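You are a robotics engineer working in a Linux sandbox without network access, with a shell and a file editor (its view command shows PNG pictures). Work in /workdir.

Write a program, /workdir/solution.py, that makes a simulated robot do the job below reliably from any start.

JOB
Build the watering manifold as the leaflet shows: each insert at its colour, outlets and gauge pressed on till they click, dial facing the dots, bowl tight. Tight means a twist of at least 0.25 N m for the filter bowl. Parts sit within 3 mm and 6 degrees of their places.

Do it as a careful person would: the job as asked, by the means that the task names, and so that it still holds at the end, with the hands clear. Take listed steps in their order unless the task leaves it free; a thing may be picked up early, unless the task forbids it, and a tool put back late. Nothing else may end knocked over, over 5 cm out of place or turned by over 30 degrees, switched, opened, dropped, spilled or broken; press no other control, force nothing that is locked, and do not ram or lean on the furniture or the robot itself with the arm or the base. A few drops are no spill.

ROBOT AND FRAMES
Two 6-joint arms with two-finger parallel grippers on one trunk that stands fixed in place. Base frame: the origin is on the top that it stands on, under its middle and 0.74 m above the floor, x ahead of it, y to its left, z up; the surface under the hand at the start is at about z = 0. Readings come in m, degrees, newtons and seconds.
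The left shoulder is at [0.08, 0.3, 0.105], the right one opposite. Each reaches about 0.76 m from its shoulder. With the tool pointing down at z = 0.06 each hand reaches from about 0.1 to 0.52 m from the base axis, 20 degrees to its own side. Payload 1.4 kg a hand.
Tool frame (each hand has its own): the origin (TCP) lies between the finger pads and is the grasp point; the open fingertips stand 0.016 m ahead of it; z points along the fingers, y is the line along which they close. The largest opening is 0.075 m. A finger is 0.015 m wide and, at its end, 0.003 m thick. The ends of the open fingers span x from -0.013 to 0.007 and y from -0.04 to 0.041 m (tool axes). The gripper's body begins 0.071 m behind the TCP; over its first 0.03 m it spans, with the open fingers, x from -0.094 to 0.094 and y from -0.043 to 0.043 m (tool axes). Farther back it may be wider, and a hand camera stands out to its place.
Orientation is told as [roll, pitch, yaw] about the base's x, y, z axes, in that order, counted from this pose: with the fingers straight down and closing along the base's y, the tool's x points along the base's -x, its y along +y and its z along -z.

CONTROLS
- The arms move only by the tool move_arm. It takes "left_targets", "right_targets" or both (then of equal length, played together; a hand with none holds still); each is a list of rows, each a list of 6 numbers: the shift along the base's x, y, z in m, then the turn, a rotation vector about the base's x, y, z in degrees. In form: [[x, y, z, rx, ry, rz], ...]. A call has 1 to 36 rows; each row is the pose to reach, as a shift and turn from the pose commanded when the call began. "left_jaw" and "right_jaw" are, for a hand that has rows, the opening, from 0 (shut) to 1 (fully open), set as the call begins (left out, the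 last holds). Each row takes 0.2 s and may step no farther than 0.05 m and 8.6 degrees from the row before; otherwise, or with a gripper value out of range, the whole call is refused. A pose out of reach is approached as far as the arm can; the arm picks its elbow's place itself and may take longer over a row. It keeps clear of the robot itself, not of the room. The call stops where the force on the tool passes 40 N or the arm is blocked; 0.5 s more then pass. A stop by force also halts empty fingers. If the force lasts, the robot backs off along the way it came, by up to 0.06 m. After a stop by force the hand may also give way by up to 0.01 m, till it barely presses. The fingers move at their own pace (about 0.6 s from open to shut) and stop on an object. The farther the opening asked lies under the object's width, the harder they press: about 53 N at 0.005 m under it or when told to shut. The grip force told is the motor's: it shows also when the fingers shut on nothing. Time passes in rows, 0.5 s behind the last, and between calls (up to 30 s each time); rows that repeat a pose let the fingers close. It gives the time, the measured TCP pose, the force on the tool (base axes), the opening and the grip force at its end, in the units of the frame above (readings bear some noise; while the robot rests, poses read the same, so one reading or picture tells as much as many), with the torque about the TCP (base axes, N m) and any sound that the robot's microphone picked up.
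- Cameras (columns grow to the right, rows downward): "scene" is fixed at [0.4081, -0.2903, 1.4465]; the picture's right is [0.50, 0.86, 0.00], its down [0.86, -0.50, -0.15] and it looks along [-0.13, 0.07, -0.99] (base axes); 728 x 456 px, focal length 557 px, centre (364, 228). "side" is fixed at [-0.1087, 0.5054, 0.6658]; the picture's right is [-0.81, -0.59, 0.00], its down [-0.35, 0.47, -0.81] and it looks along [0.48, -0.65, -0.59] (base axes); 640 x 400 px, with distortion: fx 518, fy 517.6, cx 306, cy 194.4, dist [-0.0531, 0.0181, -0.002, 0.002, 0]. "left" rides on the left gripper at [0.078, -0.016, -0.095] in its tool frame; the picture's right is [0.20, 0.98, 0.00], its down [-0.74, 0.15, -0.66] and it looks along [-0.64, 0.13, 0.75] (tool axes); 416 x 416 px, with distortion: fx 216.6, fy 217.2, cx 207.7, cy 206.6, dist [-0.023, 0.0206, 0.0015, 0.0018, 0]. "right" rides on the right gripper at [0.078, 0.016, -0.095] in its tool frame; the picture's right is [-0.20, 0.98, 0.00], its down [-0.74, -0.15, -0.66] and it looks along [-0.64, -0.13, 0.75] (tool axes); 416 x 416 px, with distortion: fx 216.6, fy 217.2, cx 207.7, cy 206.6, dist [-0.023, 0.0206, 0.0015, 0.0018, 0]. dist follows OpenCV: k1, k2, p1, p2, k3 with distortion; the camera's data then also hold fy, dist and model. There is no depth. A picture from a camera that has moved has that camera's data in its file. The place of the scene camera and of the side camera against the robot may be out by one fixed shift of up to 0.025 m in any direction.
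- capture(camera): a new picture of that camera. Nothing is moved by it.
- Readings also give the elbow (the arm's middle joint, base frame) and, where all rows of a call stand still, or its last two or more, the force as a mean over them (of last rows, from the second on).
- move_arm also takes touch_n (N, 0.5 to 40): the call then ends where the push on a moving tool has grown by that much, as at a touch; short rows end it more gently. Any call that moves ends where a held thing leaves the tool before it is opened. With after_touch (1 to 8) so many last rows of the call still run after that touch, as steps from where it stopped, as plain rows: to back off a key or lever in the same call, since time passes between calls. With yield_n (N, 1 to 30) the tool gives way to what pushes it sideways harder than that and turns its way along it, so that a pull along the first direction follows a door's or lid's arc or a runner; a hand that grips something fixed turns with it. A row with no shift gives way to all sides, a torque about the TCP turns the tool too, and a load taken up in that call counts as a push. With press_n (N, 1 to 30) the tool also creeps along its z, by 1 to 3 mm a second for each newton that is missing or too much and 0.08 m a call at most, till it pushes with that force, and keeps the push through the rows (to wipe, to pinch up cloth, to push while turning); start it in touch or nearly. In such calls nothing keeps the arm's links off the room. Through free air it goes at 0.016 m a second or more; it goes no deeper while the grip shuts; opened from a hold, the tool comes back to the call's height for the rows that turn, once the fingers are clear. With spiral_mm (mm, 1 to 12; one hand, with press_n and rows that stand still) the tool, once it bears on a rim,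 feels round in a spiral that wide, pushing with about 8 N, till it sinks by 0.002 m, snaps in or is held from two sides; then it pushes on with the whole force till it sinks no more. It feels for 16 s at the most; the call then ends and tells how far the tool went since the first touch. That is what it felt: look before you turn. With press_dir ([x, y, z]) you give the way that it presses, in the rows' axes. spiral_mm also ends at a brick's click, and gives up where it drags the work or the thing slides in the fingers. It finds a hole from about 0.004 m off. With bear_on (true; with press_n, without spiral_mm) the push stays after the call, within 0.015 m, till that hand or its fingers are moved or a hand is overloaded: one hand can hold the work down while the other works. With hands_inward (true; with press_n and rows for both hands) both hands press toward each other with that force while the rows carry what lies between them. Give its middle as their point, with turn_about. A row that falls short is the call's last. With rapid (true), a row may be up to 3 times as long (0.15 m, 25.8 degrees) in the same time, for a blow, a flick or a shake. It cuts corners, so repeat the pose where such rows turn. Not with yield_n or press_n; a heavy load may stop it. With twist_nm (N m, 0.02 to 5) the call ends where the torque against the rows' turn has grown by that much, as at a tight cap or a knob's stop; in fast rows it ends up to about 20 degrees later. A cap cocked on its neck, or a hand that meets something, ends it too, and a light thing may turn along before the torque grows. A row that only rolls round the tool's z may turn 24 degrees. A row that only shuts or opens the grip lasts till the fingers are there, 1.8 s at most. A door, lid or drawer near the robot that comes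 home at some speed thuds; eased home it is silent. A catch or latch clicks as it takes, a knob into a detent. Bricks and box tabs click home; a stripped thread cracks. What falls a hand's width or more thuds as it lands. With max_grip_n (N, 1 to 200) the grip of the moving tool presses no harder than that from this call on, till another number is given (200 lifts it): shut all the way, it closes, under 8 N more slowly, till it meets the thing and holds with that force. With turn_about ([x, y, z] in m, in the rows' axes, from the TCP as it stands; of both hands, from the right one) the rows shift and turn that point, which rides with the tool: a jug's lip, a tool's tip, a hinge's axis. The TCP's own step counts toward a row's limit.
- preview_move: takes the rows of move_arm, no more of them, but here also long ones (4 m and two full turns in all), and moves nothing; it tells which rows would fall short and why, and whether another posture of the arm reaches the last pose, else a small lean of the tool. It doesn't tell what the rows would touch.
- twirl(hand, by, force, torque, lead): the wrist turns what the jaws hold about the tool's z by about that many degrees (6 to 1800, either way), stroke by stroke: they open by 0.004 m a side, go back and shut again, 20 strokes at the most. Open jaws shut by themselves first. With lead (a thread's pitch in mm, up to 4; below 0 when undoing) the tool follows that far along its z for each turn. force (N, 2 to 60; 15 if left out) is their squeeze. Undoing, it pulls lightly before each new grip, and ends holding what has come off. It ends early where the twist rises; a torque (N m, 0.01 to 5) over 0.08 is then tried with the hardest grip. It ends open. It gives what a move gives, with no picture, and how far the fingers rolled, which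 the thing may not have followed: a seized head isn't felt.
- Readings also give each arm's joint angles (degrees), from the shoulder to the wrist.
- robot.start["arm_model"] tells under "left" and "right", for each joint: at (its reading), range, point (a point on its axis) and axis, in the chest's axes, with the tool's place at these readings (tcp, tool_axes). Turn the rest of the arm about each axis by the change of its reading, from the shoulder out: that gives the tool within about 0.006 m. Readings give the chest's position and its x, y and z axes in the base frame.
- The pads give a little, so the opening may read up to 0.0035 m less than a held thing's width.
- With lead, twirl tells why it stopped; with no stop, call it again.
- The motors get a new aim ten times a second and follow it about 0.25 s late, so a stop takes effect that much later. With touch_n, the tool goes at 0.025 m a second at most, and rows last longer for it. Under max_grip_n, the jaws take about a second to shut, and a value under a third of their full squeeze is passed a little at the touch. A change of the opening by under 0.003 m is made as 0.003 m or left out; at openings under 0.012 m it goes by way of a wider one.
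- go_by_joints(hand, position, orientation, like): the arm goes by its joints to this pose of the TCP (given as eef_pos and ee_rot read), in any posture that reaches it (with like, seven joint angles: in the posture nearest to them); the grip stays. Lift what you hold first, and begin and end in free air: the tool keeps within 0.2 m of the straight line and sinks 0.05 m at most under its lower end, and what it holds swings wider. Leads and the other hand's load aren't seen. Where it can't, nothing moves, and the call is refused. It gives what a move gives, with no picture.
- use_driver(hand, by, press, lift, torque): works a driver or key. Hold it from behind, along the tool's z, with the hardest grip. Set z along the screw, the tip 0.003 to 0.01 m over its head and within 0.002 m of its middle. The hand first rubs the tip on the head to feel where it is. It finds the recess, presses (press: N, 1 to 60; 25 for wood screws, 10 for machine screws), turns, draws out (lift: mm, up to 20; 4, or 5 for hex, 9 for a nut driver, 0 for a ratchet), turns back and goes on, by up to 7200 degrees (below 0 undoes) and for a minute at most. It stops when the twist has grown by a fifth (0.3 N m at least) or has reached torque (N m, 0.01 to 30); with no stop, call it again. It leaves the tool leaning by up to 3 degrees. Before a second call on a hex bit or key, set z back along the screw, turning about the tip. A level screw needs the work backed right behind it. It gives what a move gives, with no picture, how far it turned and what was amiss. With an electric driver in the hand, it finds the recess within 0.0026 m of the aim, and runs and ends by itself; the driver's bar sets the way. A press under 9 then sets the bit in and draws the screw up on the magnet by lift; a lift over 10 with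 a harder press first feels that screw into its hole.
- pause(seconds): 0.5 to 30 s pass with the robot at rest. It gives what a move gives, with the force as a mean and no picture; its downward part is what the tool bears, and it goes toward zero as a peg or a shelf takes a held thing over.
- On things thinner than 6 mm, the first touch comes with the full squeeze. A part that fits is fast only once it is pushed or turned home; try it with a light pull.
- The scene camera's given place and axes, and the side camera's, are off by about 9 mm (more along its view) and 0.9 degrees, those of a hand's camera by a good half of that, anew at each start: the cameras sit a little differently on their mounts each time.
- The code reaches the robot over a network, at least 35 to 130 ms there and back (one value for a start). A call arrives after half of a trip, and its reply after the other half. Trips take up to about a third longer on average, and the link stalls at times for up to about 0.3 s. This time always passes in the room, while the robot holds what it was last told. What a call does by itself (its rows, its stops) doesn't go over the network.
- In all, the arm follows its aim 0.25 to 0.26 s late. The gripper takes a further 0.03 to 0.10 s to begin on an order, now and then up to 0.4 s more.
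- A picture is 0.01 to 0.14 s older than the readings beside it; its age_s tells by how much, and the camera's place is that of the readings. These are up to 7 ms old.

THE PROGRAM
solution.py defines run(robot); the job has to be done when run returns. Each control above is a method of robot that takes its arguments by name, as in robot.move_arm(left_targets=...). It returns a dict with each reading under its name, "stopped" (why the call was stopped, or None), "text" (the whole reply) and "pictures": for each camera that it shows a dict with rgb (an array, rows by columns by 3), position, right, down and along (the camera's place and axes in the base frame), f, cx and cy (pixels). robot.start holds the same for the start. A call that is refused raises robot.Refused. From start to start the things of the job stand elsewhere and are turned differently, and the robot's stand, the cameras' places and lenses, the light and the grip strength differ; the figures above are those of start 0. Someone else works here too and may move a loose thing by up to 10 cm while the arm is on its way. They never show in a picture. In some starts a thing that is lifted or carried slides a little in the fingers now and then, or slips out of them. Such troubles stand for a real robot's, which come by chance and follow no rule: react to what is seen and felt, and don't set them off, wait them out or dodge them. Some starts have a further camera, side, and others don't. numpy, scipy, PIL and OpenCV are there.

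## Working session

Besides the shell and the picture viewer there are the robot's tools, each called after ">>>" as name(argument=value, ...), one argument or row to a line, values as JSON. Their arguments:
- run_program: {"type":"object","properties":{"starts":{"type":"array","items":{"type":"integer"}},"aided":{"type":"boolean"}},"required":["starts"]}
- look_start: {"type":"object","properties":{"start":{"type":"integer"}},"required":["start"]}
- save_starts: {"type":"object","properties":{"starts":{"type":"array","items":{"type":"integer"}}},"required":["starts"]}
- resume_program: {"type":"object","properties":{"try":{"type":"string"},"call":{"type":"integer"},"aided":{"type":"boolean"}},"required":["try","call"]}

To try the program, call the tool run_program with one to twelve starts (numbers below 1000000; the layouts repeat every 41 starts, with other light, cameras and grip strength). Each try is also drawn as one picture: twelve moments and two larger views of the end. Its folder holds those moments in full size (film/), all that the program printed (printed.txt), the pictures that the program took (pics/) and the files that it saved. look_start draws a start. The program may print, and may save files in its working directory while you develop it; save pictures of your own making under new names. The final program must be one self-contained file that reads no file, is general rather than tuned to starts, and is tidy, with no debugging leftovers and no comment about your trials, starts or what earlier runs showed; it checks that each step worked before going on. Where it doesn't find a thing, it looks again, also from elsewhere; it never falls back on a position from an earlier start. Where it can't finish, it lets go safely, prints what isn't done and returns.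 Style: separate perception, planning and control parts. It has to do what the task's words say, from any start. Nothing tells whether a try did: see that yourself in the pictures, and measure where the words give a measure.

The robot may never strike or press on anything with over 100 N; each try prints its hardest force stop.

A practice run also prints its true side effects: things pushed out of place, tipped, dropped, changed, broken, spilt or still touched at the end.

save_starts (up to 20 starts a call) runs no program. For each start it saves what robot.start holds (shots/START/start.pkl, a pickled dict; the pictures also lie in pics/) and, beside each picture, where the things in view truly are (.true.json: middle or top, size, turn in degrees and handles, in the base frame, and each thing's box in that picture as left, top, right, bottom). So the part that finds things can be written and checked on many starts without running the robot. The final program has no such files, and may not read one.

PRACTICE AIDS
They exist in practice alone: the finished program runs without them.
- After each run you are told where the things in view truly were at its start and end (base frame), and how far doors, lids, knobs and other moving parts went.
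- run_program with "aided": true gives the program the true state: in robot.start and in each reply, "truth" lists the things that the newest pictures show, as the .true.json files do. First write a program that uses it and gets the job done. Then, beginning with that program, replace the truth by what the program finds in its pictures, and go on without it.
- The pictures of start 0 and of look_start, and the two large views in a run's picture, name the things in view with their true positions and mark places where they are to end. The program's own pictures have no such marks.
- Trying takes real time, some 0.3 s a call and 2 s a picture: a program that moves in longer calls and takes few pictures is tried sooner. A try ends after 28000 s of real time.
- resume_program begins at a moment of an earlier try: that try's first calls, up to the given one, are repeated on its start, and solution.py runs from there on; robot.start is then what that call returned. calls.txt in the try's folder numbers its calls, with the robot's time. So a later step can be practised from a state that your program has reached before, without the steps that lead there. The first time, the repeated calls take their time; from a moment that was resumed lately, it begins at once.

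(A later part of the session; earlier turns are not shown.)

```bash
cd /workdir && cat src/a_geometry.py src/b_models.py
```

```text
"""Builds the watering manifold as its leaflet shows.

The order is the leaflet's: inserts, outlets, seal ring, filter screen, bowl, gauge.
The file has these parts: geometry, models, perception, planning, control and the job.
Lengths are in mm and angles in degrees; a pose is a 4 x 4 matrix. The world frame is the
robot's base frame with the bench top at z = 0.
"""
import contextlib
import copy
import functools
import itertools
from dataclasses import dataclass, field

import cv2
import numpy as np
from scipy.optimize import least_squares, linear_sum_assignment
from scipy.spatial.transform import Rotation

cv2.setNumThreads(1)

# ======================================================================================
# Geometry
# ======================================================================================

UP = np.array([0.0, 0.0, 1.0])
RAD = np.pi / 180


def shift(x=0.0, y=0.0, z=0.0):
    pose = np.eye(4)
    pose[:3, 3] = x, y, z
    return pose


def turn(axis, angle):
    """Pose turned about the x (0), y (1) or z (2) axis."""
    i, j = (axis + 1) % 3, (axis + 2) % 3
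    pose = np.eye(4)
    pose[i, i] = pose[j, j] = np.cos(angle * RAD)
    pose[j, i] = np.sin(angle * RAD)
    pose[i, j] = -pose[j, i]
    return pose


def flat(x, y, yaw, z=0.0):
    return shift(x, y, z) @ turn(2, yaw)


def inverse(pose):
    out = np.eye(4)
    out[:3, :3] = pose[:3, :3].T
    out[:3, 3] = -out[:3, :3] @ pose[:3, 3]
    return out


def place(pose, points):
    return np.asarray(points, float) @ pose[:3, :3].T + pose[:3, 3]


def nudged(pose, step, about=None):
    """The pose after a shift and a rotation vector in world axes, turning about a point."""
    about = pose[:3, 3] if about is None else about
    rotation = cv2.Rodrigues(np.asarray(step[3:], float) * RAD)[0]
    out = np.eye(4)
    out[:3, :3] = rotation @ pose[:3, :3]
    out[:3, 3] = rotation @ (pose[:3, 3] - about) + about + step[:3]
    return out


def gap(start, end, local=(0, 0, 0)):
    """Shift of a point that rides with the pose, and rotation vector, from start to end."""
    rotation = Rotation.from_matrix(end[:3, :3] @ start[:3, :3].T).as_rotvec(degrees=True)
    return np.r_[place(end, local) - place(start, local), rotation]


def length(vector):
    return np.linalg.norm(vector, axis=-1)


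def unit(vector):
    return vector / (length(vector)[..., None] + 1e-12)


def heading(vector):
    return np.arctan2(vector[1], vector[0]) / RAD


def lean(pose):
    """Angle between the pose's z axis and the vertical."""
    return np.arccos(np.clip(pose[2, 2], -1, 1)) / RAD


def wrap(angle):
    return (angle + 180) % 360 - 180


def circle(radius, z=0.0, count=32, x=0.0, y=0.0):
    angles = (np.arange(count) + 0.5) * 2 * np.pi / count
    return np.c_[x + radius * np.cos(angles), y + radius * np.sin(angles), np.full(count, float(z))]


def corners(low, high):
    return np.array(list(itertools.product(*zip(low, high))), float)


def along(points, spacing):
    """Points spread evenly along a polyline, and the line's direction at each."""
    points = np.asarray(points, float)
    spots, directions = [], []
        count = max(1, round(length(b - a) / spacing))
        spots.append(a + np.outer((np.arange(count) + 0.5) / count, b - a))
        directions.append(np.tile(unit(b - a), (count, 1)))
    return np.vstack(spots), np.vstack(directions)


# ----- The arm. Joints: swing, three pitches, side bend, roll about the tool's z. -----

DOWN = np.diag([-1.0, 1.0, -1.0, 1.0])
ARM_BASE = {"left": np.array([60.0, 300.0, 105.0]), "right": np.array([60.0, -300.0, 105.0])}
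JOINT_AXIS = (2, 1, 1, 1, 0, 2)
JOINT_AT = ((0, 0, 0), (20, 0, 0), (0, 0, 264), (-60, 0, 245), (0, 0, 74), (0, 0, 0))
TCP_AT = np.array([44.0, 0.0, 166.3])
JOINT_LOW = np.array([-148.0, -88, 2, -88, -88, -118])
JOINT_HIGH = np.array([148.0, 118, 175, 88, 88, 118])


def hand_pose(point, yaw, pitch=0.0):
    """Fingers down, turned by yaw; a positive pitch raises the hand's camera."""
    return flat(point[0], point[1], yaw, point[2]) @ DOWN @ turn(1, pitch)


def link_poses(side, joints):
    """Poses of the six links and, last, of the tool."""
    pose, poses = shift(*ARM_BASE[side]), []
    for axis, at, angle in zip(JOINT_AXIS, JOINT_AT, joints):
        step = turn(axis, angle)
        step[:3, 3] = at
        pose = pose @ step
        poses.append(pose)
    return poses + [pose @ shift(*TCP_AT)]


def forward(side, joints):
    return link_poses(side, joints)[-1]


def solve_joints(side, tool):
    """Joint angles for one tool pose or a stack of them, with the elbow up; NaN where it is too far."""
    wrist = tool[..., :3, 3] - tool[..., :3, :3] @ TCP_AT - ARM_BASE[side]
    swing = np.arctan2(wrist[..., 1], wrist[..., 0])
    across = np.cos(swing)[..., None] * tool[..., 1, :3] - np.sin(swing)[..., None] * tool[..., 0, :3]
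    outward = np.cos(swing) * tool[..., 0, 2] + np.sin(swing) * tool[..., 1, 2]
    pitch = np.arctan2(outward, tool[..., 2, 2]) % (2 * np.pi)
    bend, roll = -np.arcsin(np.clip(across[..., 2], -1, 1)), np.arctan2(across[..., 0], across[..., 1])
    upper, fore, hand = JOINT_AT[2][2], length(JOINT_AT[3]), JOINT_AT[4][2]
    out = length(wrist[..., :2]) - JOINT_AT[1][0] - hand * np.sin(pitch)
    high = wrist[..., 2] - hand * np.cos(pitch)
    cosine = (out ** 2 + high ** 2 - upper ** 2 - fore ** 2) / (2 * upper * fore)
    fold = np.arccos(np.where(np.abs(cosine) <= 1, cosine, np.nan))
    shoulder = np.arctan2(out, high) - np.arctan2(fore * np.sin(fold), upper + fore * cosine)
    elbow = fold + np.arctan2(-JOINT_AT[3][0], JOINT_AT[3][2])
    return np.stack([swing, shoulder, elbow, pitch - shoulder - elbow, bend, roll], -1) / RAD


def joint_margin(joints):
    """Degrees left to the nearest joint's end; negative where there is no such posture."""
    return np.nan_to_num(np.minimum(joints - JOINT_LOW, JOINT_HIGH - joints).min(-1), nan=-90)


# ======================================================================================
# Models: what the things look like and how much room they take
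# ======================================================================================

@dataclass
class Piece:
    """A convex piece of one material. A face has a normal and shows only from that side."""
    material: str
    points: np.ndarray
    level: float
    normal: np.ndarray = None


@dataclass
class Solid:
    """A box, or an upright cylinder, for keeping clear of."""
    pose: np.ndarray
    half: np.ndarray
    is_round: bool = False


class Room:
    """The solids that an arm has to keep clear of."""

    def __init__(self, solids):
        poses = np.array([solid.pose for solid in solids])
        self.axes, self.centres = poses[:, :3, :3], poses[:, :3, 3]
        self.half = np.array([solid.half for solid in solids], float)
        self.is_round = np.array([solid.is_round for solid in solids])
        self.extent = (np.abs(self.axes) @ self.half[..., None])[..., 0]

    def gaps(self, points, margins=0.0, enough=25.0):
        """The least gap between the points and each solid that is near them."""
        low, high = ((points.T - margins).min(1) - enough, (points.T + margins).max(1) + enough)
        near = ((self.centres + self.extent > low) & (self.centres - self.extent < high)).all(1)
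        local = np.abs((points - self.centres[near, None]) @ self.axes[near])
        is_round = self.is_round[near]
        local[is_round, :, 0] = np.hypot(local[is_round, :, 0], local[is_round, :, 1])
        local[is_round, :, 1] = -1e3
        beyond = local - self.half[near, None]
        distance = length(np.maximum(beyond, 0)) + np.minimum(beyond.max(2), 0)
        return np.r_[(distance - margins).min(1), enough]


@dataclass
class Shape:
    """Pieces stacked along z, with the foot at z = 0."""
    pieces: list = field(default_factory=list)
    solids: list = field(default_factory=list)

    def drum(self, material, radius, low, high, bevel=0.0, x=0.0):
        rings = [(radius, low + bevel), (radius, high - bevel)]
        rings += [(radius - bevel, low), (radius - bevel, high)] if bevel else []
        points = np.vstack([circle(r, z, x=x) for r, z in rings])
        self.pieces.append(Piece(material, points, (low + high) / 2))
        half = np.array([radius, radius, (high - low) / 2])
        self.solids.append(Solid(shift(x, 0, (low + high) / 2), half, True))
        return self

    def block(self, material, low, high):
        low, high = np.array(low, float), np.array(high, float)
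        self.pieces.append(Piece(material, corners(low, high), (low[2] + high[2]) / 2))
        self.solids.append(Solid(shift(*(low + high) / 2), (high - low) / 2))
        return self

    def face(self, material, points, normal=UP):
        """Paints a flat patch on the piece that was added last."""
        self.pieces.append(Piece(material, points, self.pieces[-1].level, np.array(normal, float)))
        return self

    def points(self):
        return np.vstack([piece.points for piece in self.pieces])

    def middle(self):
        return (self.points.min(0) + self.points.max(0)) / 2


# ----- The manifold. Its frame lies on the bench under the middle port; x runs from the
# filter head along the ports, and the dots are on the -y side. -----

COLOURS = ("blue", "yellow", "red", "white", "green")
PORT_X = (-100.0, -50.0, 0.0, 50.0, 100.0)
GAUGE_X, HEAD_X = -155.0, -220.2
BOARD_LOW, BOARD_HIGH = (-299.7, -61.7, 0.0), (148.8, 44.6, 12.0)
DOT_Y, DOT_RADIUS = -33.85, 8.93
BODY_HALF, BODY_TOP, HEAD_RADIUS = 18.56, 42.0, 29.6
PORT_TOP, GAUGE_PORT_TOP, NECK_TOP = 55.0, 57.0, 59.5


def board_shape():
    top = BOARD_HIGH[2]
    shape = Shape().block("wood", BOARD_LOW, BOARD_HIGH)
    for colour, x in zip(COLOURS, PORT_X):
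        shape.face(colour, circle(DOT_RADIUS, top, x=x, y=DOT_Y))
    shape.block("dark", (-254, -BODY_HALF, top), (120, BODY_HALF, BODY_TOP))
    shape.drum("dark", HEAD_RADIUS, top, BODY_TOP, x=HEAD_X)
    shape.block("brass", (-282, -10, 16), (-254, 10, 37))
    shape.drum("dark", 18.5, BODY_TOP, NECK_TOP, x=HEAD_X)
    shape.drum("brass", 11, BODY_TOP, GAUGE_PORT_TOP, x=GAUGE_X)
    for x in PORT_X:
        shape.drum("dark", 10.5, BODY_TOP, PORT_TOP, x=x)
    return shape


def insert_shape(colour):
    return Shape().drum(colour, 5.2, 0, 12.2, 1.1).drum(colour, 8.5, 12.2, 28, 0.7)


def gauge_shape():
    """The dial faces -y."""
    shape = Shape().drum("brass", 4.8, 0, 13.3, 0.8).block("brass", (-7, -7, 13.3), (7, 7, 24))
    dial = shift(z=45) @ turn(0, 90)
    shape.pieces.append(Piece("steel", place(dial, Shape().drum("steel", 21.3, -10, 10, 2.5).points), 45))
    shape.solids.append(Solid(dial, np.array([22.0, 22, 10]), True))
    return shape.face("white", place(dial, circle(19.5, 10.4)), (0, -1, 0))


def leaflet_shape():
    """A sheet that leans back from its lower edge, which runs along x."""
    sheet = turn(0, LEAFLET_SLOPE)
    points = place(sheet, corners((-LEAFLET_HALF, 0, 0), (LEAFLET_HALF, LEAFLET_TALL, 0)))
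    solid = Solid(sheet @ shift(0, LEAFLET_TALL / 2, -40), np.array([LEAFLET_HALF, LEAFLET_TALL / 2, 40]))
    return Shape([Piece("white", points, 0)], [solid])


def case_shape():
    shape = Shape().block("paint", (-172, -77, 0), (172, 77, 115))
    shape.solids.append(Solid(shift(z=130), np.array([60.0, 10, 15])))
    return shape


LEAFLET_HALF, LEAFLET_TALL, LEAFLET_SLOPE = 210.0, 300.0, 60.0
BOARD = board_shape()
SHAPES = {
    "board": BOARD,
    **{colour: insert_shape(colour) for colour in COLOURS},
    "outlet": Shape().drum("glass", 14.75, 0, 34.4, 1.5).drum("dark", 14.9, 34.4, 36.2, 0.5)
                     .drum("dark", 3.2, 36.2, 54, 0.8),
    "ring": Shape().drum("red", 28, 0, 6).face("hollow", circle(20, 6)),
    "screen": Shape().drum("orange", 12, 0, 21).drum("mesh", 11.7, 21, 50).drum("orange", 12, 50, 70),
    "bowl": Shape().drum("blue", 25.5, 0, 18.5).drum("blue", 24.5, 18.5, 69.5).drum("blue", 23, 64, 77, 2.8),
    "gauge": gauge_shape(),
    "rest": Shape().drum("wood", 23, 0, 8).face("wood", circle(16, 11)),
    "strip": Shape().block("wood", (-110, -20, 0), (110, 20, 18)),
    "holder": Shape().block("wood", (-25, -25, 0), (25, 25, 22)),
    "case": case_shape(),
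    "leaflet": leaflet_shape(),
    "hose": Shape().drum("dark", 107, 0, 63).face("hollow", circle(80, 32)),
}

STRIP_HOLES, STRIP_FLOOR, HOLDER_FLOOR, RING_REST = (-84, -42, 0, 42, 84), 6.0, 9.0, 8.0
MAST = np.linspace((0, 0, 0), (-125, 0, 640), 9)
WORK_AREA = np.array([(-620.0, -340), (520, 440)])      # in the board's frame; walls may stand past its high ends
LARGE = ("leaflet", "case", "hose")
PEGS = (*COLOURS, "screen", "gauge")        # parts that go into a hole
PARTS = {**dict.fromkeys(COLOURS, 1), "outlet": 5, "ring": 1, "screen": 1, "bowl": 1, "gauge": 1}


@dataclass(eq=False)
class Thing:
    kind: str
    pose: np.ndarray
    sunk: bool = False          # its stem is in a hole
    mounted: bool = False
    grain: float = 1.0          # size of a pixel on it when it was last seen
    share: float = 0.0          # of its edges that were found then

    @property
    def shape(self):
        """What can be seen of it."""
        return Shape(SHAPES[self.kind].pieces[1:], SHAPES[self.kind].solids) if self.sunk else SHAPES[self.kind]

    @property
    def middle(self):
        return place(self.pose, SHAPES[self.kind].middle)

    @property
    def points(self):
        return place(self.pose, SHAPES[self.kind].points)

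    @property
    def solids(self):
        return [Solid(self.pose @ solid.pose, solid.half, solid.is_round) for solid in self.shape.solids]


def lying(kind, x, y, yaw, z=0.0, flip=False):
    """A part on its side, with its middle over (x, y) and its top end toward yaw; a gauge dial up, or flipped."""
    shape = SHAPES[kind]
    rise = shape.points[:, 1].max()
    return flat(x, y, yaw, z + rise) @ turn(1, 90) @ turn(2, 90 if flip else -90) @ shift(z=-shape.middle[2])


# ----- A finger, in the tool frame; its thickness counts outward from the pad. -----

FINGER_TIP, FINGER_FRONT = 16.0, 5.0
FINGER_Z = np.array([16, 14, 10, 0, -10, -20, -30, -40, -47, -62])
FINGER_THICK = np.array([2.6, 3.0, 3.7, 5.49, 7.21, 11.22, 15.44, 19.62, 22.5, 23.0])
FINGER_BACK = np.array([-4.0, -6.4, -11.1, -21.88, -30.59, -39.42, -48.21, -57.0, -75.0, -94.0])
FULL_OPENING = 75.0


def pad_recess(z):
    return -0.54 + 0.06 * (FINGER_TIP - z)


def finger_points(sign, opening, rows):
    """Corners of the stretch of one finger between the given rows of its profile."""
    z, back, thick = FINGER_Z[rows], FINGER_BACK[rows], FINGER_THICK[rows]
    points = np.vstack([np.c_[x + 0 * z, y, z] for x in (FINGER_FRONT, back) for y in (pad_recess(z), thick)])
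    points[:, 1] = sign * (points[:, 1] + opening / 2)
    return points
```

```bash
cd /workdir && cat src/d_planning.py
```

```text
# ======================================================================================
# Planning
# ======================================================================================

# ----- The room that the robot takes. -----

def lattice(low, high, spacing):
    """Points on the faces of a box."""
    lines = [np.linspace(a, b, int(np.ceil((b - a) / spacing)) + 1) for a, b in zip(low, high)]
    points = np.array(list(itertools.product(*lines)))
    return points[(np.isclose(points, low) | np.isclose(points, high)).any(1)]


@functools.lru_cache(maxsize=None)
def hand_points(side, narrowest, widest):
    """Points of the hand in the tool frame, for a range of openings, and a margin for each."""
    points = []
    for z in (16, 13, 9, 4, -2, -9, -17, -26, -38, -51, -64):
        back = max(-7 - (FINGER_TIP - z) * 88 / 67, -95)
        outer = widest / 2 + np.interp(-z, -FINGER_Z, FINGER_THICK)
        for x in np.linspace(back, 7, int((7 - back) / (4.5 + (FINGER_TIP - z) / 8)) + 2):
            points += [(x, sign * y, z) for sign in (-1, 1) for y in {narrowest / 2, widest / 2, outer}]
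    aside = 16 if side == "right" else -16
    camera = [(x, aside + y, z) for x, z in ((86, -86), (101, -108), (90, -125), (62, -102), (35, -115))
              for y in (-18, 0, 18)]
    points = np.vstack([points, lattice((-92, -45, -130), (4, 45, -71), 20), camera])
    return points, 1 + 6 * np.minimum((FINGER_TIP - points[:, 2]) / 90, 1)


def limb_points(links):
    """Centres of balls of LIMB_RADIUS that hold the forearm, the wrist and the motor that juts from it."""
    elbow, crank = links[2][:3, 3], place(links[2], (-60, 0, 60))
    wrist = place(links[3], [(0, 0, 74), (-40, 0, 74), (-80, 0, 62), (-80, 0, 86)])
    return np.vstack([elbow, np.linspace(crank, links[3][:3, 3], 4), wrist, place(links[5], (0, 0, 30))])


LIMB_RADIUS = 42.0


def to_segment(points, start, end):
    line = end - start
    return length(points - start - np.outer(np.clip((points - start) @ line / (line @ line), 0, 1), line))


def fixed_solids(board):
    """The walls, the arms' feet and the mast between them."""
    solids = [Solid(shift(*point), np.array([radius, radius, 45.0]), True)
              for point, radius in zip(MAST, (55, 40, 40, 40, 40, 40, 40, 90, 90))]
    solids += [Solid(board @ shift(*(WORK_AREA[1] + 130) * side), np.array([*(2000 - 1900 * side), 2000.0]))
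               for side in np.eye(2)]
    for x, y, _ in ARM_BASE.values():
        solids += [Solid(shift(x, y, 10), np.array([42.0, 105, 12])),
                   Solid(shift(x, y, 70), np.array([58.0, 58, 70]), True)]
    return solids


def arm_solids(side, joints):
    links = link_poses(side, joints)
    balls = np.vstack([np.linspace(links[1][:3, 3], links[2][:3, 3], 4), limb_points(links)])
    return [Solid(shift(*ball), np.full(3, LIMB_RADIUS + 12), True) for ball in balls] + [
        Solid(links[-1] @ shift(-44, 0, -57), np.array([62.0, 70, 83])),
        Solid(links[-1] @ shift(60, 0, -105), np.array([55.0, 45, 35]))]


def clearances(arm, room, joints, hand):
    """Height of the hand over the bench, and the gaps of hand and arm to the room and to itself."""
    links = arm.calibration.foot @ link_poses(arm.side, joints + arm.calibration.error(joints))
    local, margins = hand
    points, limbs = place(links[-1], local), limb_points(links)
    own = min(to_segment(points, links[1][:3, 3], links[2][:3, 3]).min(), to_segment(points, *limbs[[1, 4]]).min())
    gaps = np.r_[room.gaps(points, margins), room.gaps(limbs, LIMB_RADIUS), own - LIMB_RADIUS]
    return min((points[:, 2] - margins).min(), limbs[:, 2].min() - LIMB_RADIUS), gaps


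# ----- Routes through free air. -----

def raised(arm, joints, hand, height):
    """Joints that hold the hand's lowest point at the height, straight up if the arm can."""
    tool = arm.calibration.tool(joints)
    if place(tool, hand[0])[:, 2].min() >= height:
        return joints
    outward = unit((tool[:3, 3] - ARM_BASE[arm.side]) * (1, 1, 0))
    for tilt, back in sorted(itertools.product(range(0, 61, 5), range(0, 151, 25)), key=lambda way: way[0] + way[1] / 2):
        pose = nudged(tool, np.r_[-back * outward, tilt * np.cross(outward, UP)])
        option = arm.joints_for(shift(z=height - place(pose, hand[0])[:, 2].min()) @ pose)
        if joint_margin(option) > 1:
            return option
    return joints


def is_free(arm, room, path, hand, wanted):
    """Whether the path keeps the wanted gap, or near its ends the gap that it has there."""
    steps = [path[0]]
    for start, end in zip(path, path[1:]):
        count = int(np.abs((end - start) * (1, 1, 1, 0.6, 0.5, 0.3)).max() / 2.5) + 1
        steps += list(np.linspace(start, end, count + 1)[1:])
    run = np.r_[0, np.cumsum(np.abs(np.diff(steps, axis=0)).max(1))]

    def least(joints):
        height, gaps = clearances(arm, room, joints, hand)
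        return min(height, gaps.min())

    needed = np.minimum(wanted, np.minimum(least(steps[0]) + run / 2, least(steps[-1]) + (run[-1] - run) / 2) - 3)
    order = np.random.default_rng(0).permutation(len(steps))
    return all(least(steps[k]) >= needed[k] for k in order)


def plan_route(arm, room, goal, hand, cruise=95.0):
    """Joint waypoints from where the arm is to the goal: up, across and down. None if there is none."""
    start, random = arm.joints, np.random.default_rng(0)
    for wanted in (18, 8):
        for height in cruise + np.array([0, 35, 70, 120, 180]):
            first, last = raised(arm, start, hand, height), raised(arm, goal, hand, height)
            path = [start, first, raised(arm, (first + last) / 2, hand, height), last, goal]
            if is_free(arm, room, path, hand, wanted):
                return path[1:]
        for scatter in np.linspace(5, 40, 120):
            first, last = (raised(arm, end, hand, random.uniform(0, cruise + 60)) for end in (start, goal))
            middle = np.clip((first + last) / 2 + random.normal(size=6) * scatter, JOINT_LOW + 3, JOINT_HIGH - 3)
            path = [start, first, raised(arm, middle, hand, cruise), last, goal]
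            if is_free(arm, room, path, hand, wanted):
                return path[1:]
    return None


# ----- Places to look from and to wait at. -----

def stretch(joints):
    """A cost for an elbow that is nearly straight, where the arm sways and is hard to steer."""
    return np.maximum(48 - joints[..., 2], 0) / 8


def aimed(arm, point, tools, distances):
    """Joints that put the point into the open part of the picture, and the lines of sight."""
    mount = arm.calibration.mount
    sights = tools[:, :3, :3] @ mount[:3, :3] @ unit(np.array([0.03, -0.36, 1]))
    tools[:, :3, 3] = point - sights * distances[:, None] - tools[:, :3, :3] @ mount[:3, 3]
    return arm.joints_for(tools), sights


def viewpoints(arm, room, point, hand, distances=(170, 210, 260, 330), slant=0.0, avoid=None, axis=None):
    """Joint angles that show the point at about the slant from above, the handiest first.

    They keep away from the eye that is to be avoided, and look along the axis if one is given.
    """
    radial = heading(point - ARM_BASE[arm.side])
    options = np.array(list(itertools.product(distances, range(-105, 106, 15), range(-65, 36, 10), (-25, 0, 25))))
    tools = np.array([hand_pose(point, radial + yaw, pitch) @ turn(0, roll) for _, yaw, pitch, roll in options])
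    joints, sights = aimed(arm, point, tools, options[:, 0])
    cost = (options[:, 0] / 50 + np.abs(np.arccos(-sights[:, 2]) / RAD - slant) / 12
            + length((joints - arm.joints) / 120) + np.abs(options[:, 3]) / 50 + stretch(joints))
    if avoid is not None:
        cost += 6 * np.exp(-length(sights - unit(point - avoid)) ** 2 / 0.25)
    if axis is not None:
        cost += 25 * np.maximum(0.6 - np.abs(sights @ axis), 0)
    reachable = np.flatnonzero(joint_margin(joints) > 3)
    for k in reachable[np.argsort(cost[reachable])]:
        height, gaps = clearances(arm, room, joints[k], hand)
        ray = point - np.outer(np.arange(55, options[k, 0], 8), sights[k])
        if height > 45 and gaps.min() > 20 and room.gaps(ray).min() > 6:
            yield joints[k]


def calibration_views(arm, room, board, hand, seed, count=9):
    """Postures that show the board and differ much from one another, in the order of a short tour."""
    random = np.random.default_rng(seed)
    points = place(board, random.uniform((-240, -10, 30), (80, -10, 30), (4000, 3)))
    tools = np.array([hand_pose(point, heading(point - ARM_BASE[arm.side]) + random.uniform(-100, 100),
                                random.uniform(-55, 35)) @ turn(0, random.uniform(-30, 30)) for point in points])
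    distances = np.linspace(170, 420, len(points))
    joints, sights = aimed(arm, points, tools, distances)
    options = []
    for k in np.flatnonzero((joint_margin(joints) > 5) & (stretch(joints) < 1) & (sights[:, 2] < -0.55)):
        if distances[k] > 300 and len(options) > 150:
            break
        height, gaps = clearances(arm, room, joints[k], hand)
        if height > 85 and gaps.min() > 20:
            options.append(joints[k])
    if not options:
        return []
    options, weights = np.array(options), np.array([1.5, 1, 1, 1, 1.5, 0.6])
    plainest = np.argmin(np.abs(options[:, 4:]).sum(1) + np.abs(options[:, 1:4].sum(1) - 165))
    chosen = [options[plainest]]
    while len(chosen) < count:
        chosen.append(options[np.min([length((options - other) * weights) for other in chosen], axis=0).argmax()])
    tour = [chosen.pop(0)]
    while chosen:
        tour.append(chosen.pop(np.argmin(length(np.array(chosen) - tour[-1]))))
    return tour


def bench_grid(world, spacing, nearest, farthest):
    """Points of the work area at such a distance from an arm's foot."""
    grid = np.dstack(np.meshgrid(np.arange(70.0, 720, spacing), np.arange(-760.0, 500, spacing), 0)).reshape(-1, 3)
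    reach = np.min([length((grid - base)[:, :2]) for base in ARM_BASE.values()], axis=0)
    local = place(inverse(world.board), grid)[:, :2]
    inside = ((local > WORK_AREA[0] + 80) & (local < WORK_AREA[1] - 80)).all(1)
    return grid[inside & (reach > nearest) & (reach < farthest)]


def search_points(world, start):
    """Where to look for a lost part, from the start outward."""
    large = Room([solid for thing in world.things if thing.kind in ("board", "leaflet", "case") for solid in thing.solids])
    points = [point for point in bench_grid(world, 150, 60, 640) + 15 * UP if large.gaps(point[None]).min() > -20]
    return sorted([start, *points], key=lambda point: length(point - start))


def folded(swing):
    return np.array([swing, -35.0, 105, 80, 0, 0])


# ----- Where the parts go. -----

@dataclass(eq=False)
class Seat:
    """A part's place on the board, told by the height of its foot."""
    kind: str
    name: str
    x: float
    clear: float            # just over its place
    entered: float          # as deep as it goes without force, or as the hand takes it
    home: float
    tilt: float = 90.0      # the most that the hand may be tilted on it
    fast: bool = False      # whether the part needs no more pushing or turning

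    def pose(self, board, height=None):
        return board @ shift(self.x, 0, self.home if height is None else height)

    def holds(self, board, pose):
        """Whether a part at this pose stands in the seat, though perhaps not all the way down."""
        miss = gap(self.pose(board), pose)
        return (length(miss[:2]) < 3 and miss[2] < self.clear - self.home - 1.5 and lean(pose) < 8
                and (self.kind != "gauge" or abs(miss[5]) < 4))

    def is_filled(self, board, pose):
        return self.holds(board, pose) and abs(pose[2, 3] - self.home) < 2.5 and lean(pose) < 5


def leaflet_steps():
    """The seats that each step of the leaflet fills."""
    ports = list(zip(COLOURS, PORT_X))
    return [[Seat(colour, f"{colour} insert", x, PORT_TOP, 52, 43) for colour, x in ports],
            [Seat("outlet", f"outlet at the {colour} dot", x, 71, 43, 42) for colour, x in ports],
            [Seat("ring", "seal ring", HEAD_X, NECK_TOP, 58, 42, fast=True)],
            [Seat("screen", "filter screen", HEAD_X, NECK_TOP, 43, 42, fast=True)],
            [Seat("bowl", "filter bowl", HEAD_X, 115, 57, 48, tilt=6)],
            [Seat("gauge", "gauge", GAUGE_X, GAUGE_PORT_TOP, 47, 44)]]


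def over_seat(seat, board, hold, mount, spin, height):
    """The tool's pose for a part at this height over its seat.

    A peg comes to its hole along the camera's line of sight, since a picture tells well what
    is in line, but not so well how far off it is.
    """
    tool = seat.pose(board, height) @ turn(2, spin) @ inverse(hold)
    if seat.kind in PEGS:
        sight = tool[:3, :3] @ (hold - mount)[:3, 3]
        slope = sight[:2] / max(-sight[2], length(sight[:2]))
        tool[:2, 3] -= slope * np.clip(height - seat.clear, -1.5, 4)
    return tool


def stroke_ends(arm, room, hand, tool_at, now):
    """The spins between which the hand can turn freely, to either side of the present one."""
    ends = []
    for step in (6, -6):
        spin = now
        while abs(spin - now) < 260:
            joints = arm.joints_for(tool_at(spin + step))
            if joint_margin(joints) < 3 or clearances(arm, room, joints, hand)[1].min() < 3:
                break
            spin += step
        ends.append(spin)
    return ends


@dataclass(eq=False)
class Station:
    """A way for a part to rest. Any of the poses will do; the hand comes and goes from rise mm above."""
    poses: np.ndarray
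    rise: float = 25.0
    cost: float = 0.0
    seat: Seat = None


def spins(kind, pose):
    """The poses that look the same as this one."""
    return np.array([pose @ turn(2, angle) for angle in ([0] if kind == "gauge" else range(0, 360, 15))])


def free_spots(world, room, count=7):
    """Points of the bench with bare room around them, spread over where the arms reach well."""
    grid = bench_grid(world, 20, 170, 450)
    free = np.array([room.gaps(point[None] + 10 * UP, enough=110).min() for point in grid])
    view = world.overview
    cluttered = cv2.blur((~view.bare() * view.fresh).astype(np.float32), (25, 25))
    keep = (free > 62) & (sample(cluttered, view.project(grid)) < 0.05)
    grid, merit, spots = grid[keep], free[keep] - 0.05 * length(grid[keep] - world.board[:3, 3]), []
    while len(grid) and len(spots) < count:
        spots.append(grid[merit.argmax()])
        far = length(grid - spots[-1]) > 105
        grid, merit = grid[far], merit[far]
    return spots


def resting_stations(kind, world, spots, lying_too):
    """Where a part can be put down in order to take it again in another way."""
    stations = []
    for x, y, _ in spots:
        if kind != "gauge":
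            stations.append(Station(spins(kind, flat(x, y, 0)), cost=1.5))
        if lying_too and kind not in ("ring", "screen"):
            stations += [Station(spins(kind, lying(kind, x, y, yaw, 0, flip)), cost=2.0)
                         for yaw in range(0, 360, 30) for flip in range(1 + (kind == "gauge"))]
    if kind == "gauge":
        stations += [Station(spins(kind, world.board @ flat(GAUGE_X, 0, yaw, 47)), cost=2.0)
                     for yaw in range(20, 360, 20)]
    return stations


# ----- Grasps, and chains of them that bring a part to its place. -----

@dataclass(eq=False)
class Grasp:
    """hold is the part's pose in the tool frame."""
    hold: np.ndarray
    width: float
    opening: float
    cost: float = 0.0

    @property
    def tilt(self):
        """Of the hand against the part's axis; positive if that raises the camera."""
        return np.arctan2(self.hold[0, 2], -self.hold[2, 2]) / RAD


TIP, PAD, DEEP, DEEPEST = (1, 12.5), (-1, 10), (-5, 0), (-9, -14)
TILTS = (0, -12, -24, -34, -42, -50, -58, 12, 24, 34, 40, 46, 54, -70, -90, -110, 70, 90, 110)
ACROSS = (-70, -90, -110, 70, 90, 110)
# For each part: the width that is gripped, where on the part that is, which spot of the pads goes there, and
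# the hand's tilts. The ring is soft, so it is taken by its wall. The gauge's last grips get it out of corners.
GRIPS = {
    **dict.fromkeys(COLOURS, [(17, shift(z=z), pad, TILTS) for z, pad in ((20, PAD), (21, TIP), (24, TIP))]),
    "outlet": [(30, shift(z=z), pad, TILTS) for z, pad in ((26, PAD), (30, PAD), (22, DEEP), (28, TIP))],
    "ring": [(8.5, shift(0, y, 3), (0, FINGER_TIP), [0]) for y in (-23.7, 23.7)],
    "screen": [(24, shift(z=z), PAD, TILTS) for z in (56, 42)],
    "bowl": [(49, shift(z=z), pad, TILTS) for z, pad in ((52, PAD), (50, DEEP), (45, DEEPEST))],
    "gauge": [(20, flat(0, 0, spin, 45), PAD, TILTS) for spin in (0, 180)]
             + [(44, flat(0, 0, spin, 45), pad, TILTS) for spin in (90, -90) for pad in (PAD, TIP)]
             + [(44, shift(z=45) @ turn(1, skew) @ turn(2, spin), TIP, ACROSS)
                for skew in (-50, -25, 25, 50) for spin in (90, -90)]
             + [(14, flat(0, 0, spin, 16), TIP, (90, 110)) for spin in (90, -90)],
}


@functools.lru_cache(maxsize=None)
def grasps_for(kind):
    grasps = []
    for rank, (width, spot, (x, z), tilts) in enumerate(GRIPS[kind]):
        for tilt, (slack, extra) in itertools.product(tilts, ((13, 0), (7, 0.8))):
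            tool = spot @ DOWN @ turn(1, tilt) @ shift(-x, 0, -z)
            grasps.append(Grasp(inverse(tool), width, width + slack, extra + 0.1 * rank))
    return grasps


def between_fingers(hold, meant):
    """Where closing fingers put a part that lay a little off the hold that was meant."""
    middle = place(inverse(meant), (0, 0, 10))
    return nudged(meant, gap(meant, hold, middle) * (1, 0, 1, 0, 1, 0), (0, 0, 10))


@dataclass
class Transfer:
    """One pick and one put, each as the pose of the tool, and the cost of the chain that it begins."""
    arm: object
    grasp: Grasp
    pick: np.ndarray
    put: np.ndarray
    station: Station
    cost: float


def posture_costs(arm, station, grasps):
    """For each grasp and pose of a station: the tool's pose, the joints and how awkward they are."""
    tools = station.poses[None] @ np.array([inverse(grasp.hold) for grasp in grasps])[:, None]
    joints = arm.joints_for(tools)
    margin = np.minimum(joint_margin(joints), joint_margin(arm.joints_for(shift(z=station.rise) @ tools)))
    cost = 1.5 * np.exp(-margin / 4) + np.abs(joints[..., 5]) / 400 + 3 * np.abs(tools[..., 2, 1]) + stretch(joints)
    if station.seat is not None:
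        tilts = np.array([[grasp.tilt] for grasp in grasps])
        cost = cost + np.abs(tilts) / 60 + np.maximum(-tilts - 20, 0) / 25
        cost = np.where(np.abs(tilts) > station.seat.tilt, np.inf, cost)
    possible = (margin > 1.5) & (tools[..., 2, 2] < -0.4) & (np.abs(tools[..., 2, 1]) < 0.5)
    return tools, joints, np.where(possible, cost, np.inf)


def plan_transfer(kind, stations, arms, rooms, give=0.0, held=None, regrasp=False):
    """The first transfer of the best chain from the first station to the last, or None.

    The chain is chosen by the cost of its postures; its clearances are then checked, and it
    is chosen anew until all its links have been checked. The hand may overlap things by give.
    If the part is held already, held is the arm and the grasp that the chain begins with;
    with regrasp, that grasp doesn't go on to the last station.
    """
    grasps = grasps_for(kind) + ([held[1]] if held else [])
    holds = list(itertools.product(range(len(arms)), range(len(grasps))))
    postures = [[posture_costs(arm, station, grasps) for arm in arms] for station in stations]
    costs = np.array([np.concatenate([cost.min(1) for _, _, cost in row]) for row in postures])
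    hold_costs = np.array([2 + arms[a].reluctance + grasps[g].cost for a, g in holds])
    rest_costs = np.array([station.cost for station in stations])
    checked = {}
    if held:
        first = holds.index((arms.index(held[0]), len(grasps) - 1))
        costs[0] = np.inf
        costs[0, first], checked[0, first] = 0, None
        costs[-1, first] += np.inf if regrasp else 0

    def check(node, hold):
        a, g = holds[hold]
        tools, joints, cost = (table[g] for table in postures[node][a])
        hand = hand_points(arms[a].side, grasps[g].width, grasps[g].opening)
        costs[node, hold], checked[node, hold] = np.inf, None
        for k in np.argsort(cost):
            if cost[k] >= costs[node, hold] - 0.1:
                break
            height, gaps = clearances(arms[a], rooms[a], joints[k], hand)
            total = cost[k] + np.exp(-gaps / 4).sum()
            if height > -0.3 - give / 3 and gaps.min() > -give and total < costs[node, hold]:
                costs[node, hold], checked[node, hold] = total, tools[k]

    while True:
        to_go = np.r_[np.full(len(stations) - 1, np.inf), 0]
        for _ in range(4):
            putting = costs + (to_go + rest_costs)[:, None]
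            putting[0] = np.inf
            picking = costs + hold_costs + putting.min(0)
            to_go[:-1] = picking.min(1)[:-1]
        if np.isinf(to_go[0]):
            return None
        node, links = 0, []
        while node != len(stations) - 1 and len(links) < 10:
            hold = picking[node].argmin()
            links += [(node, hold), (putting[:, hold].argmin(), hold)]
            node = links[-1][0]
        unchecked = [link for link in links if link not in checked]
        if not unchecked:
            a, g = holds[links[0][1]]
            transfer = Transfer(arms[a], grasps[g], checked[links[0]], checked[links[1]], stations[links[1][0]], to_go[0])
            transfer.chain = [(arms[holds[h][0]].side[0], round(grasps[holds[h][1]].tilt), round(lean(stations[n].poses[0]))) for n, h in links[1::2]]  #DBG
            return transfer
        for link in set(unchecked):
            check(*link)


def room_for(arm, arms, world, without=None):
    """What an arm has to keep clear of, with the other arm where it waits."""
    others = [solid for other in arms if other is not arm for solid in arm_solids(other.side, other.waiting)]
    return Room(fixed_solids(world.board) + others + world.solids(without))


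def plan_part(part, seat, arms, world, held=None, regrasp=False):
    """The next transfer on a part's way to its seat: straight there if that is handy, else by way of the bench."""
    rooms = [room_for(arm, arms, world, part) for arm in arms]
    first = Station(spins(part.kind, part.pose))
    depth = seat.entered if part.kind == "ring" else seat.home
    last = Station(spins(part.kind, seat.pose(world.board, depth)), seat.clear - depth + 8, seat=seat)
    best = plan_transfer(part.kind, [first, last], arms, rooms, 0, held, regrasp)
    if best is not None and best.cost < 8:
        return best
    spots = free_spots(world, rooms[0])
    for lying_too, give, enough in ((False, 0, 12), (True, 0, np.inf), (True, 2, np.inf), (True, 4, np.inf)):
        stations = [first, *resting_stations(part.kind, world, spots, lying_too), last]
        best = plan_transfer(part.kind, stations, arms, rooms, give, held, regrasp)
        if best is not None and best.cost < enough:
            break
    return best


def plan_put_down(part, arms, world, held):
    """A transfer that lays the held part on a free spot of the bench, or None."""
    rooms = [room_for(arm, arms, world, part) for arm in arms]
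    for station in resting_stations(part.kind, world, free_spots(world, rooms[0]), True):
        transfer = plan_transfer(part.kind, [Station(spins(part.kind, part.pose)), station], arms, rooms, 2, held)
        if transfer is not None:
            return transfer
    return None
```

```bash
cd /workdir && cat src/e_control.py
```

```text
# ======================================================================================
# Control
# ======================================================================================

PLAY = np.array([0.4, 0.5, 0.5, 0.25, 0.3, 0.3])    # how far each joint trails its command
STIFFNESS = np.array([80.0, 80, 80, 10, 10, 10])    # of each joint, N m per radian
BACKLASH = 0.16                                     # of the swing joint, unseen by its reading
STALL = 3.0                                         # how far the tool stays behind once it is held up
ROW_SHIFT, ROW_TURN, CALL_ROWS = 42.0, 7.5, 36


def told_tool(reply, side):
    pose = shift(*np.array(reply[f"{side}_eef_pos"]) * 1000)
    pose[:3, :3] = Rotation.from_euler("xyz", reply[f"{side}_ee_rot"], degrees=True).as_matrix()
    return pose @ DOWN


class Setback(Exception):
    """A step went wrong, but may be tried again."""


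class Unseen(Setback):
    """No camera can be brought to show a place."""


class Arm:
    """One arm with its hand and camera. Poses are true ones, by way of the calibration."""

    def __init__(self, robot, side):
        self.robot, self.side = robot, side
        self.read, self.slack = None, 0.0
        self.note(robot.start)
        self.aim = self.read        # the joint angles that are commanded
        self.adrift = False         # whether the aim is known only roughly
        picture = robot.start["pictures"][side]
        self.calibration = Calibration(side, inverse(told_tool(robot.start, side)) @ told_camera(picture))
        mount = find_camera_mount([picture], self.calibration.mount, self.opening)
        if mount is not None:
            self.calibration.set_mount(mount)
        self.waiting = self.joints
        self.clicks = 0
        self.reluctance = 0.0       # added to the cost of each transfer that this arm makes

    def note(self, reply):
        read = solve_joints(self.side, told_tool(reply, self.side))
        if np.isnan(read).any():
            swing, shoulder, _, elbow, wrist, bend, roll = reply[f"{self.side}_joint angles"]
            sign = 1 if self.side == "right" else -1
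            read = np.array([sign * swing, shoulder, elbow, wrist, sign * (bend - 90), sign * roll])
        if self.read is not None:
            self.slack = np.clip(self.slack - (read[0] - self.read[0]), -BACKLASH, BACKLASH)
        self.read = read
        self.reply = reply  #DBG
        self.opening = reply[f"{self.side}_opening"] * 1000
        self.twist = reply[f"{self.side}_ft_torque"][2]
        self.force = np.array(reply[f"{self.side}_contact_force"])  #DBG
        return reply

    @property
    def joints(self):
        return self.read + (self.slack, 0, 0, 0, 0, 0)

    @property
    def tool(self):
        return self.calibration.tool(self.joints)

    def joints_for(self, tool):
        return self.calibration.readings_for(tool)

    def effects(self, point):
        """For each joint: how a degree of it shifts a point of the tool and turns the tool."""
        tool = self.tool
        return np.array([gap(tool, self.calibration.tool(self.joints + 0.1 * step), point) * 10 for step in np.eye(6)])

    def send(self, rows, jaw=None, **options):
        """Plays rows of shifts (mm) and turns, counted from the commanded pose."""
        arguments = {f"{self.side}_targets": (np.array(rows, float) * (0.001, 0.001, 0.001, 1, 1, 1)).tolist()}
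        if jaw is not None:
            arguments[f"{self.side}_jaw"] = float(np.clip(jaw / FULL_OPENING, 0, 1))
        lead = self.aim - self.read
        try:
            reply = self.note(self.robot.move_arm(**arguments, **options))
        except self.robot.Refused as refusal:
            raise Setback(f"a move was refused: {refusal}") from refusal
        self.clicks += any(sound in str(reply.get("heard")) for sound in ("snap", "click"))
        if reply["stopped"]:
            self.aim, self.adrift = self.read, False
            raise Setback(f"the {self.side} arm was {reply['stopped']}")
        if any("out of reach" in key for key in reply):
            self.aim, self.adrift = self.read + lead, True
            raise Setback(f"the {self.side} arm fell short")

    def play(self, aims, **options):
        """Commands the joints through the aims."""
        aims = np.clip(aims, JOINT_LOW - 1, JOINT_HIGH + 1)
        poses = [forward(self.side, aim) for aim in self.paced([self.aim, *aims])]
        while len(poses) > 1:
            self.send([gap(poses[0], pose) for pose in poses[1:CALL_ROWS + 1]], **options)
            poses = poses[CALL_ROWS:]
        self.aim = aims[-1]

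    def follow(self, path, **options):
        """Runs the joints through the path, leading each by its play."""
        trend = np.tanh(np.diff([self.joints, *path], axis=0) / 0.15)
        self.play(path + PLAY * trend, **options)
        self.aim = self.aim + np.clip(0.3 * np.abs(trend[-1]) * (self.joints - path[-1]), -0.2, 0.2)

    def paced(self, aims):
        """The aims, with as many in between as the limits of a row ask for."""
        paced = [aims[0]]
        for start, end in zip(aims, aims[1:]):
            for count in itertools.count(1):
                steps = np.linspace(start, end, count + 1)
                poses = [forward(self.side, step) for step in steps]
                gaps = np.array([gap(a, b) for a, b in zip(poses, poses[1:])])
                if length(gaps[:, :3]).max() < ROW_SHIFT and length(gaps[:, 3:]).max() < ROW_TURN:
                    break
            paced += list(steps[1:])
        return paced

    def line(self, goal, step=15.0, **options):
        """Moves the tool straight to the goal."""
        start = self.tool
        way = gap(start, goal)
        count = int(max(length(way[:3]) / step, length(way[3:]) / 6)) + 1
        path = [self.joints_for(nudged(start, way * k / count)) for k in range(1, count + 1)]
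        if joint_margin(np.array(path)).min() < -2:
            raise Setback(f"the {self.side} arm doesn't reach that far")
        self.follow(path, **options)

    def settle(self, goal, within=0.7, point=(0, 0, 0), tries=6):
        """Corrects the pose until a point of the tool is within so many mm of its goal."""
        weights = np.array([1, 1, 0.4, 0.7, 0.7, 0.4])
        for _ in range(tries):
            tool = self.tool
            miss = gap(tool, goal, point) * weights
            if length(miss) < within:
                break
            effect = self.effects(point) * weights
            self.follow([self.joints + np.linalg.solve(effect @ effect.T + 0.2 * np.eye(6), effect @ miss)])

    def grip(self, opening, force=200):
        self.send([np.zeros(6)], opening, max_grip_n=force)

    def bending(self, point):
        """How far each joint gives for each newton that a point of the tool bears straight down."""
        return -self.effects(point)[:, 2] / 1000 / RAD / STIFFNESS / RAD

    def push(self, force, point):
        """Bears straight down on a point of the tool, leading each joint by what it gives."""
        bent = force * self.bending(point)
        aim = self.read + bent + PLAY * np.tanh(bent * RAD * STIFFNESS / 0.1)
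        self.play(np.linspace(self.aim, aim, 4)[1:])

    def descend(self, tools):
        """Lowers the tool through the poses, two at a time, till it stays behind them since it bears on something."""
        for k in range(0, len(tools), 2):
            self.follow([self.joints_for(tool) for tool in tools[k:k + 2]])
            if self.tool[2, 3] - tools[k:k + 2][-1][2, 3] > STALL:
                break

    def relax(self):
        """Stops bearing on what the hand touches."""
        self.play([self.read])

    def come_to_rest(self):
        for _ in range(8):
            before = self.tool
            self.note(self.robot.pause(seconds=0.5))
            if length(gap(before, self.tool)) < 0.5:
                break

    def find_aim(self):
        """In free air the arm comes to rest where it is commanded."""
        if self.adrift:
            self.come_to_rest()
            self.aim, self.adrift = self.read, False

    def look(self):
        self.come_to_rest()
        picture = self.robot.capture(camera=self.side)["pictures"][self.side]
        view = View(picture, self.tool @ self.calibration.mount)
        view.picture = picture  #DBG
        hide_gripper(view, self.tool, self.opening)
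        return view
```

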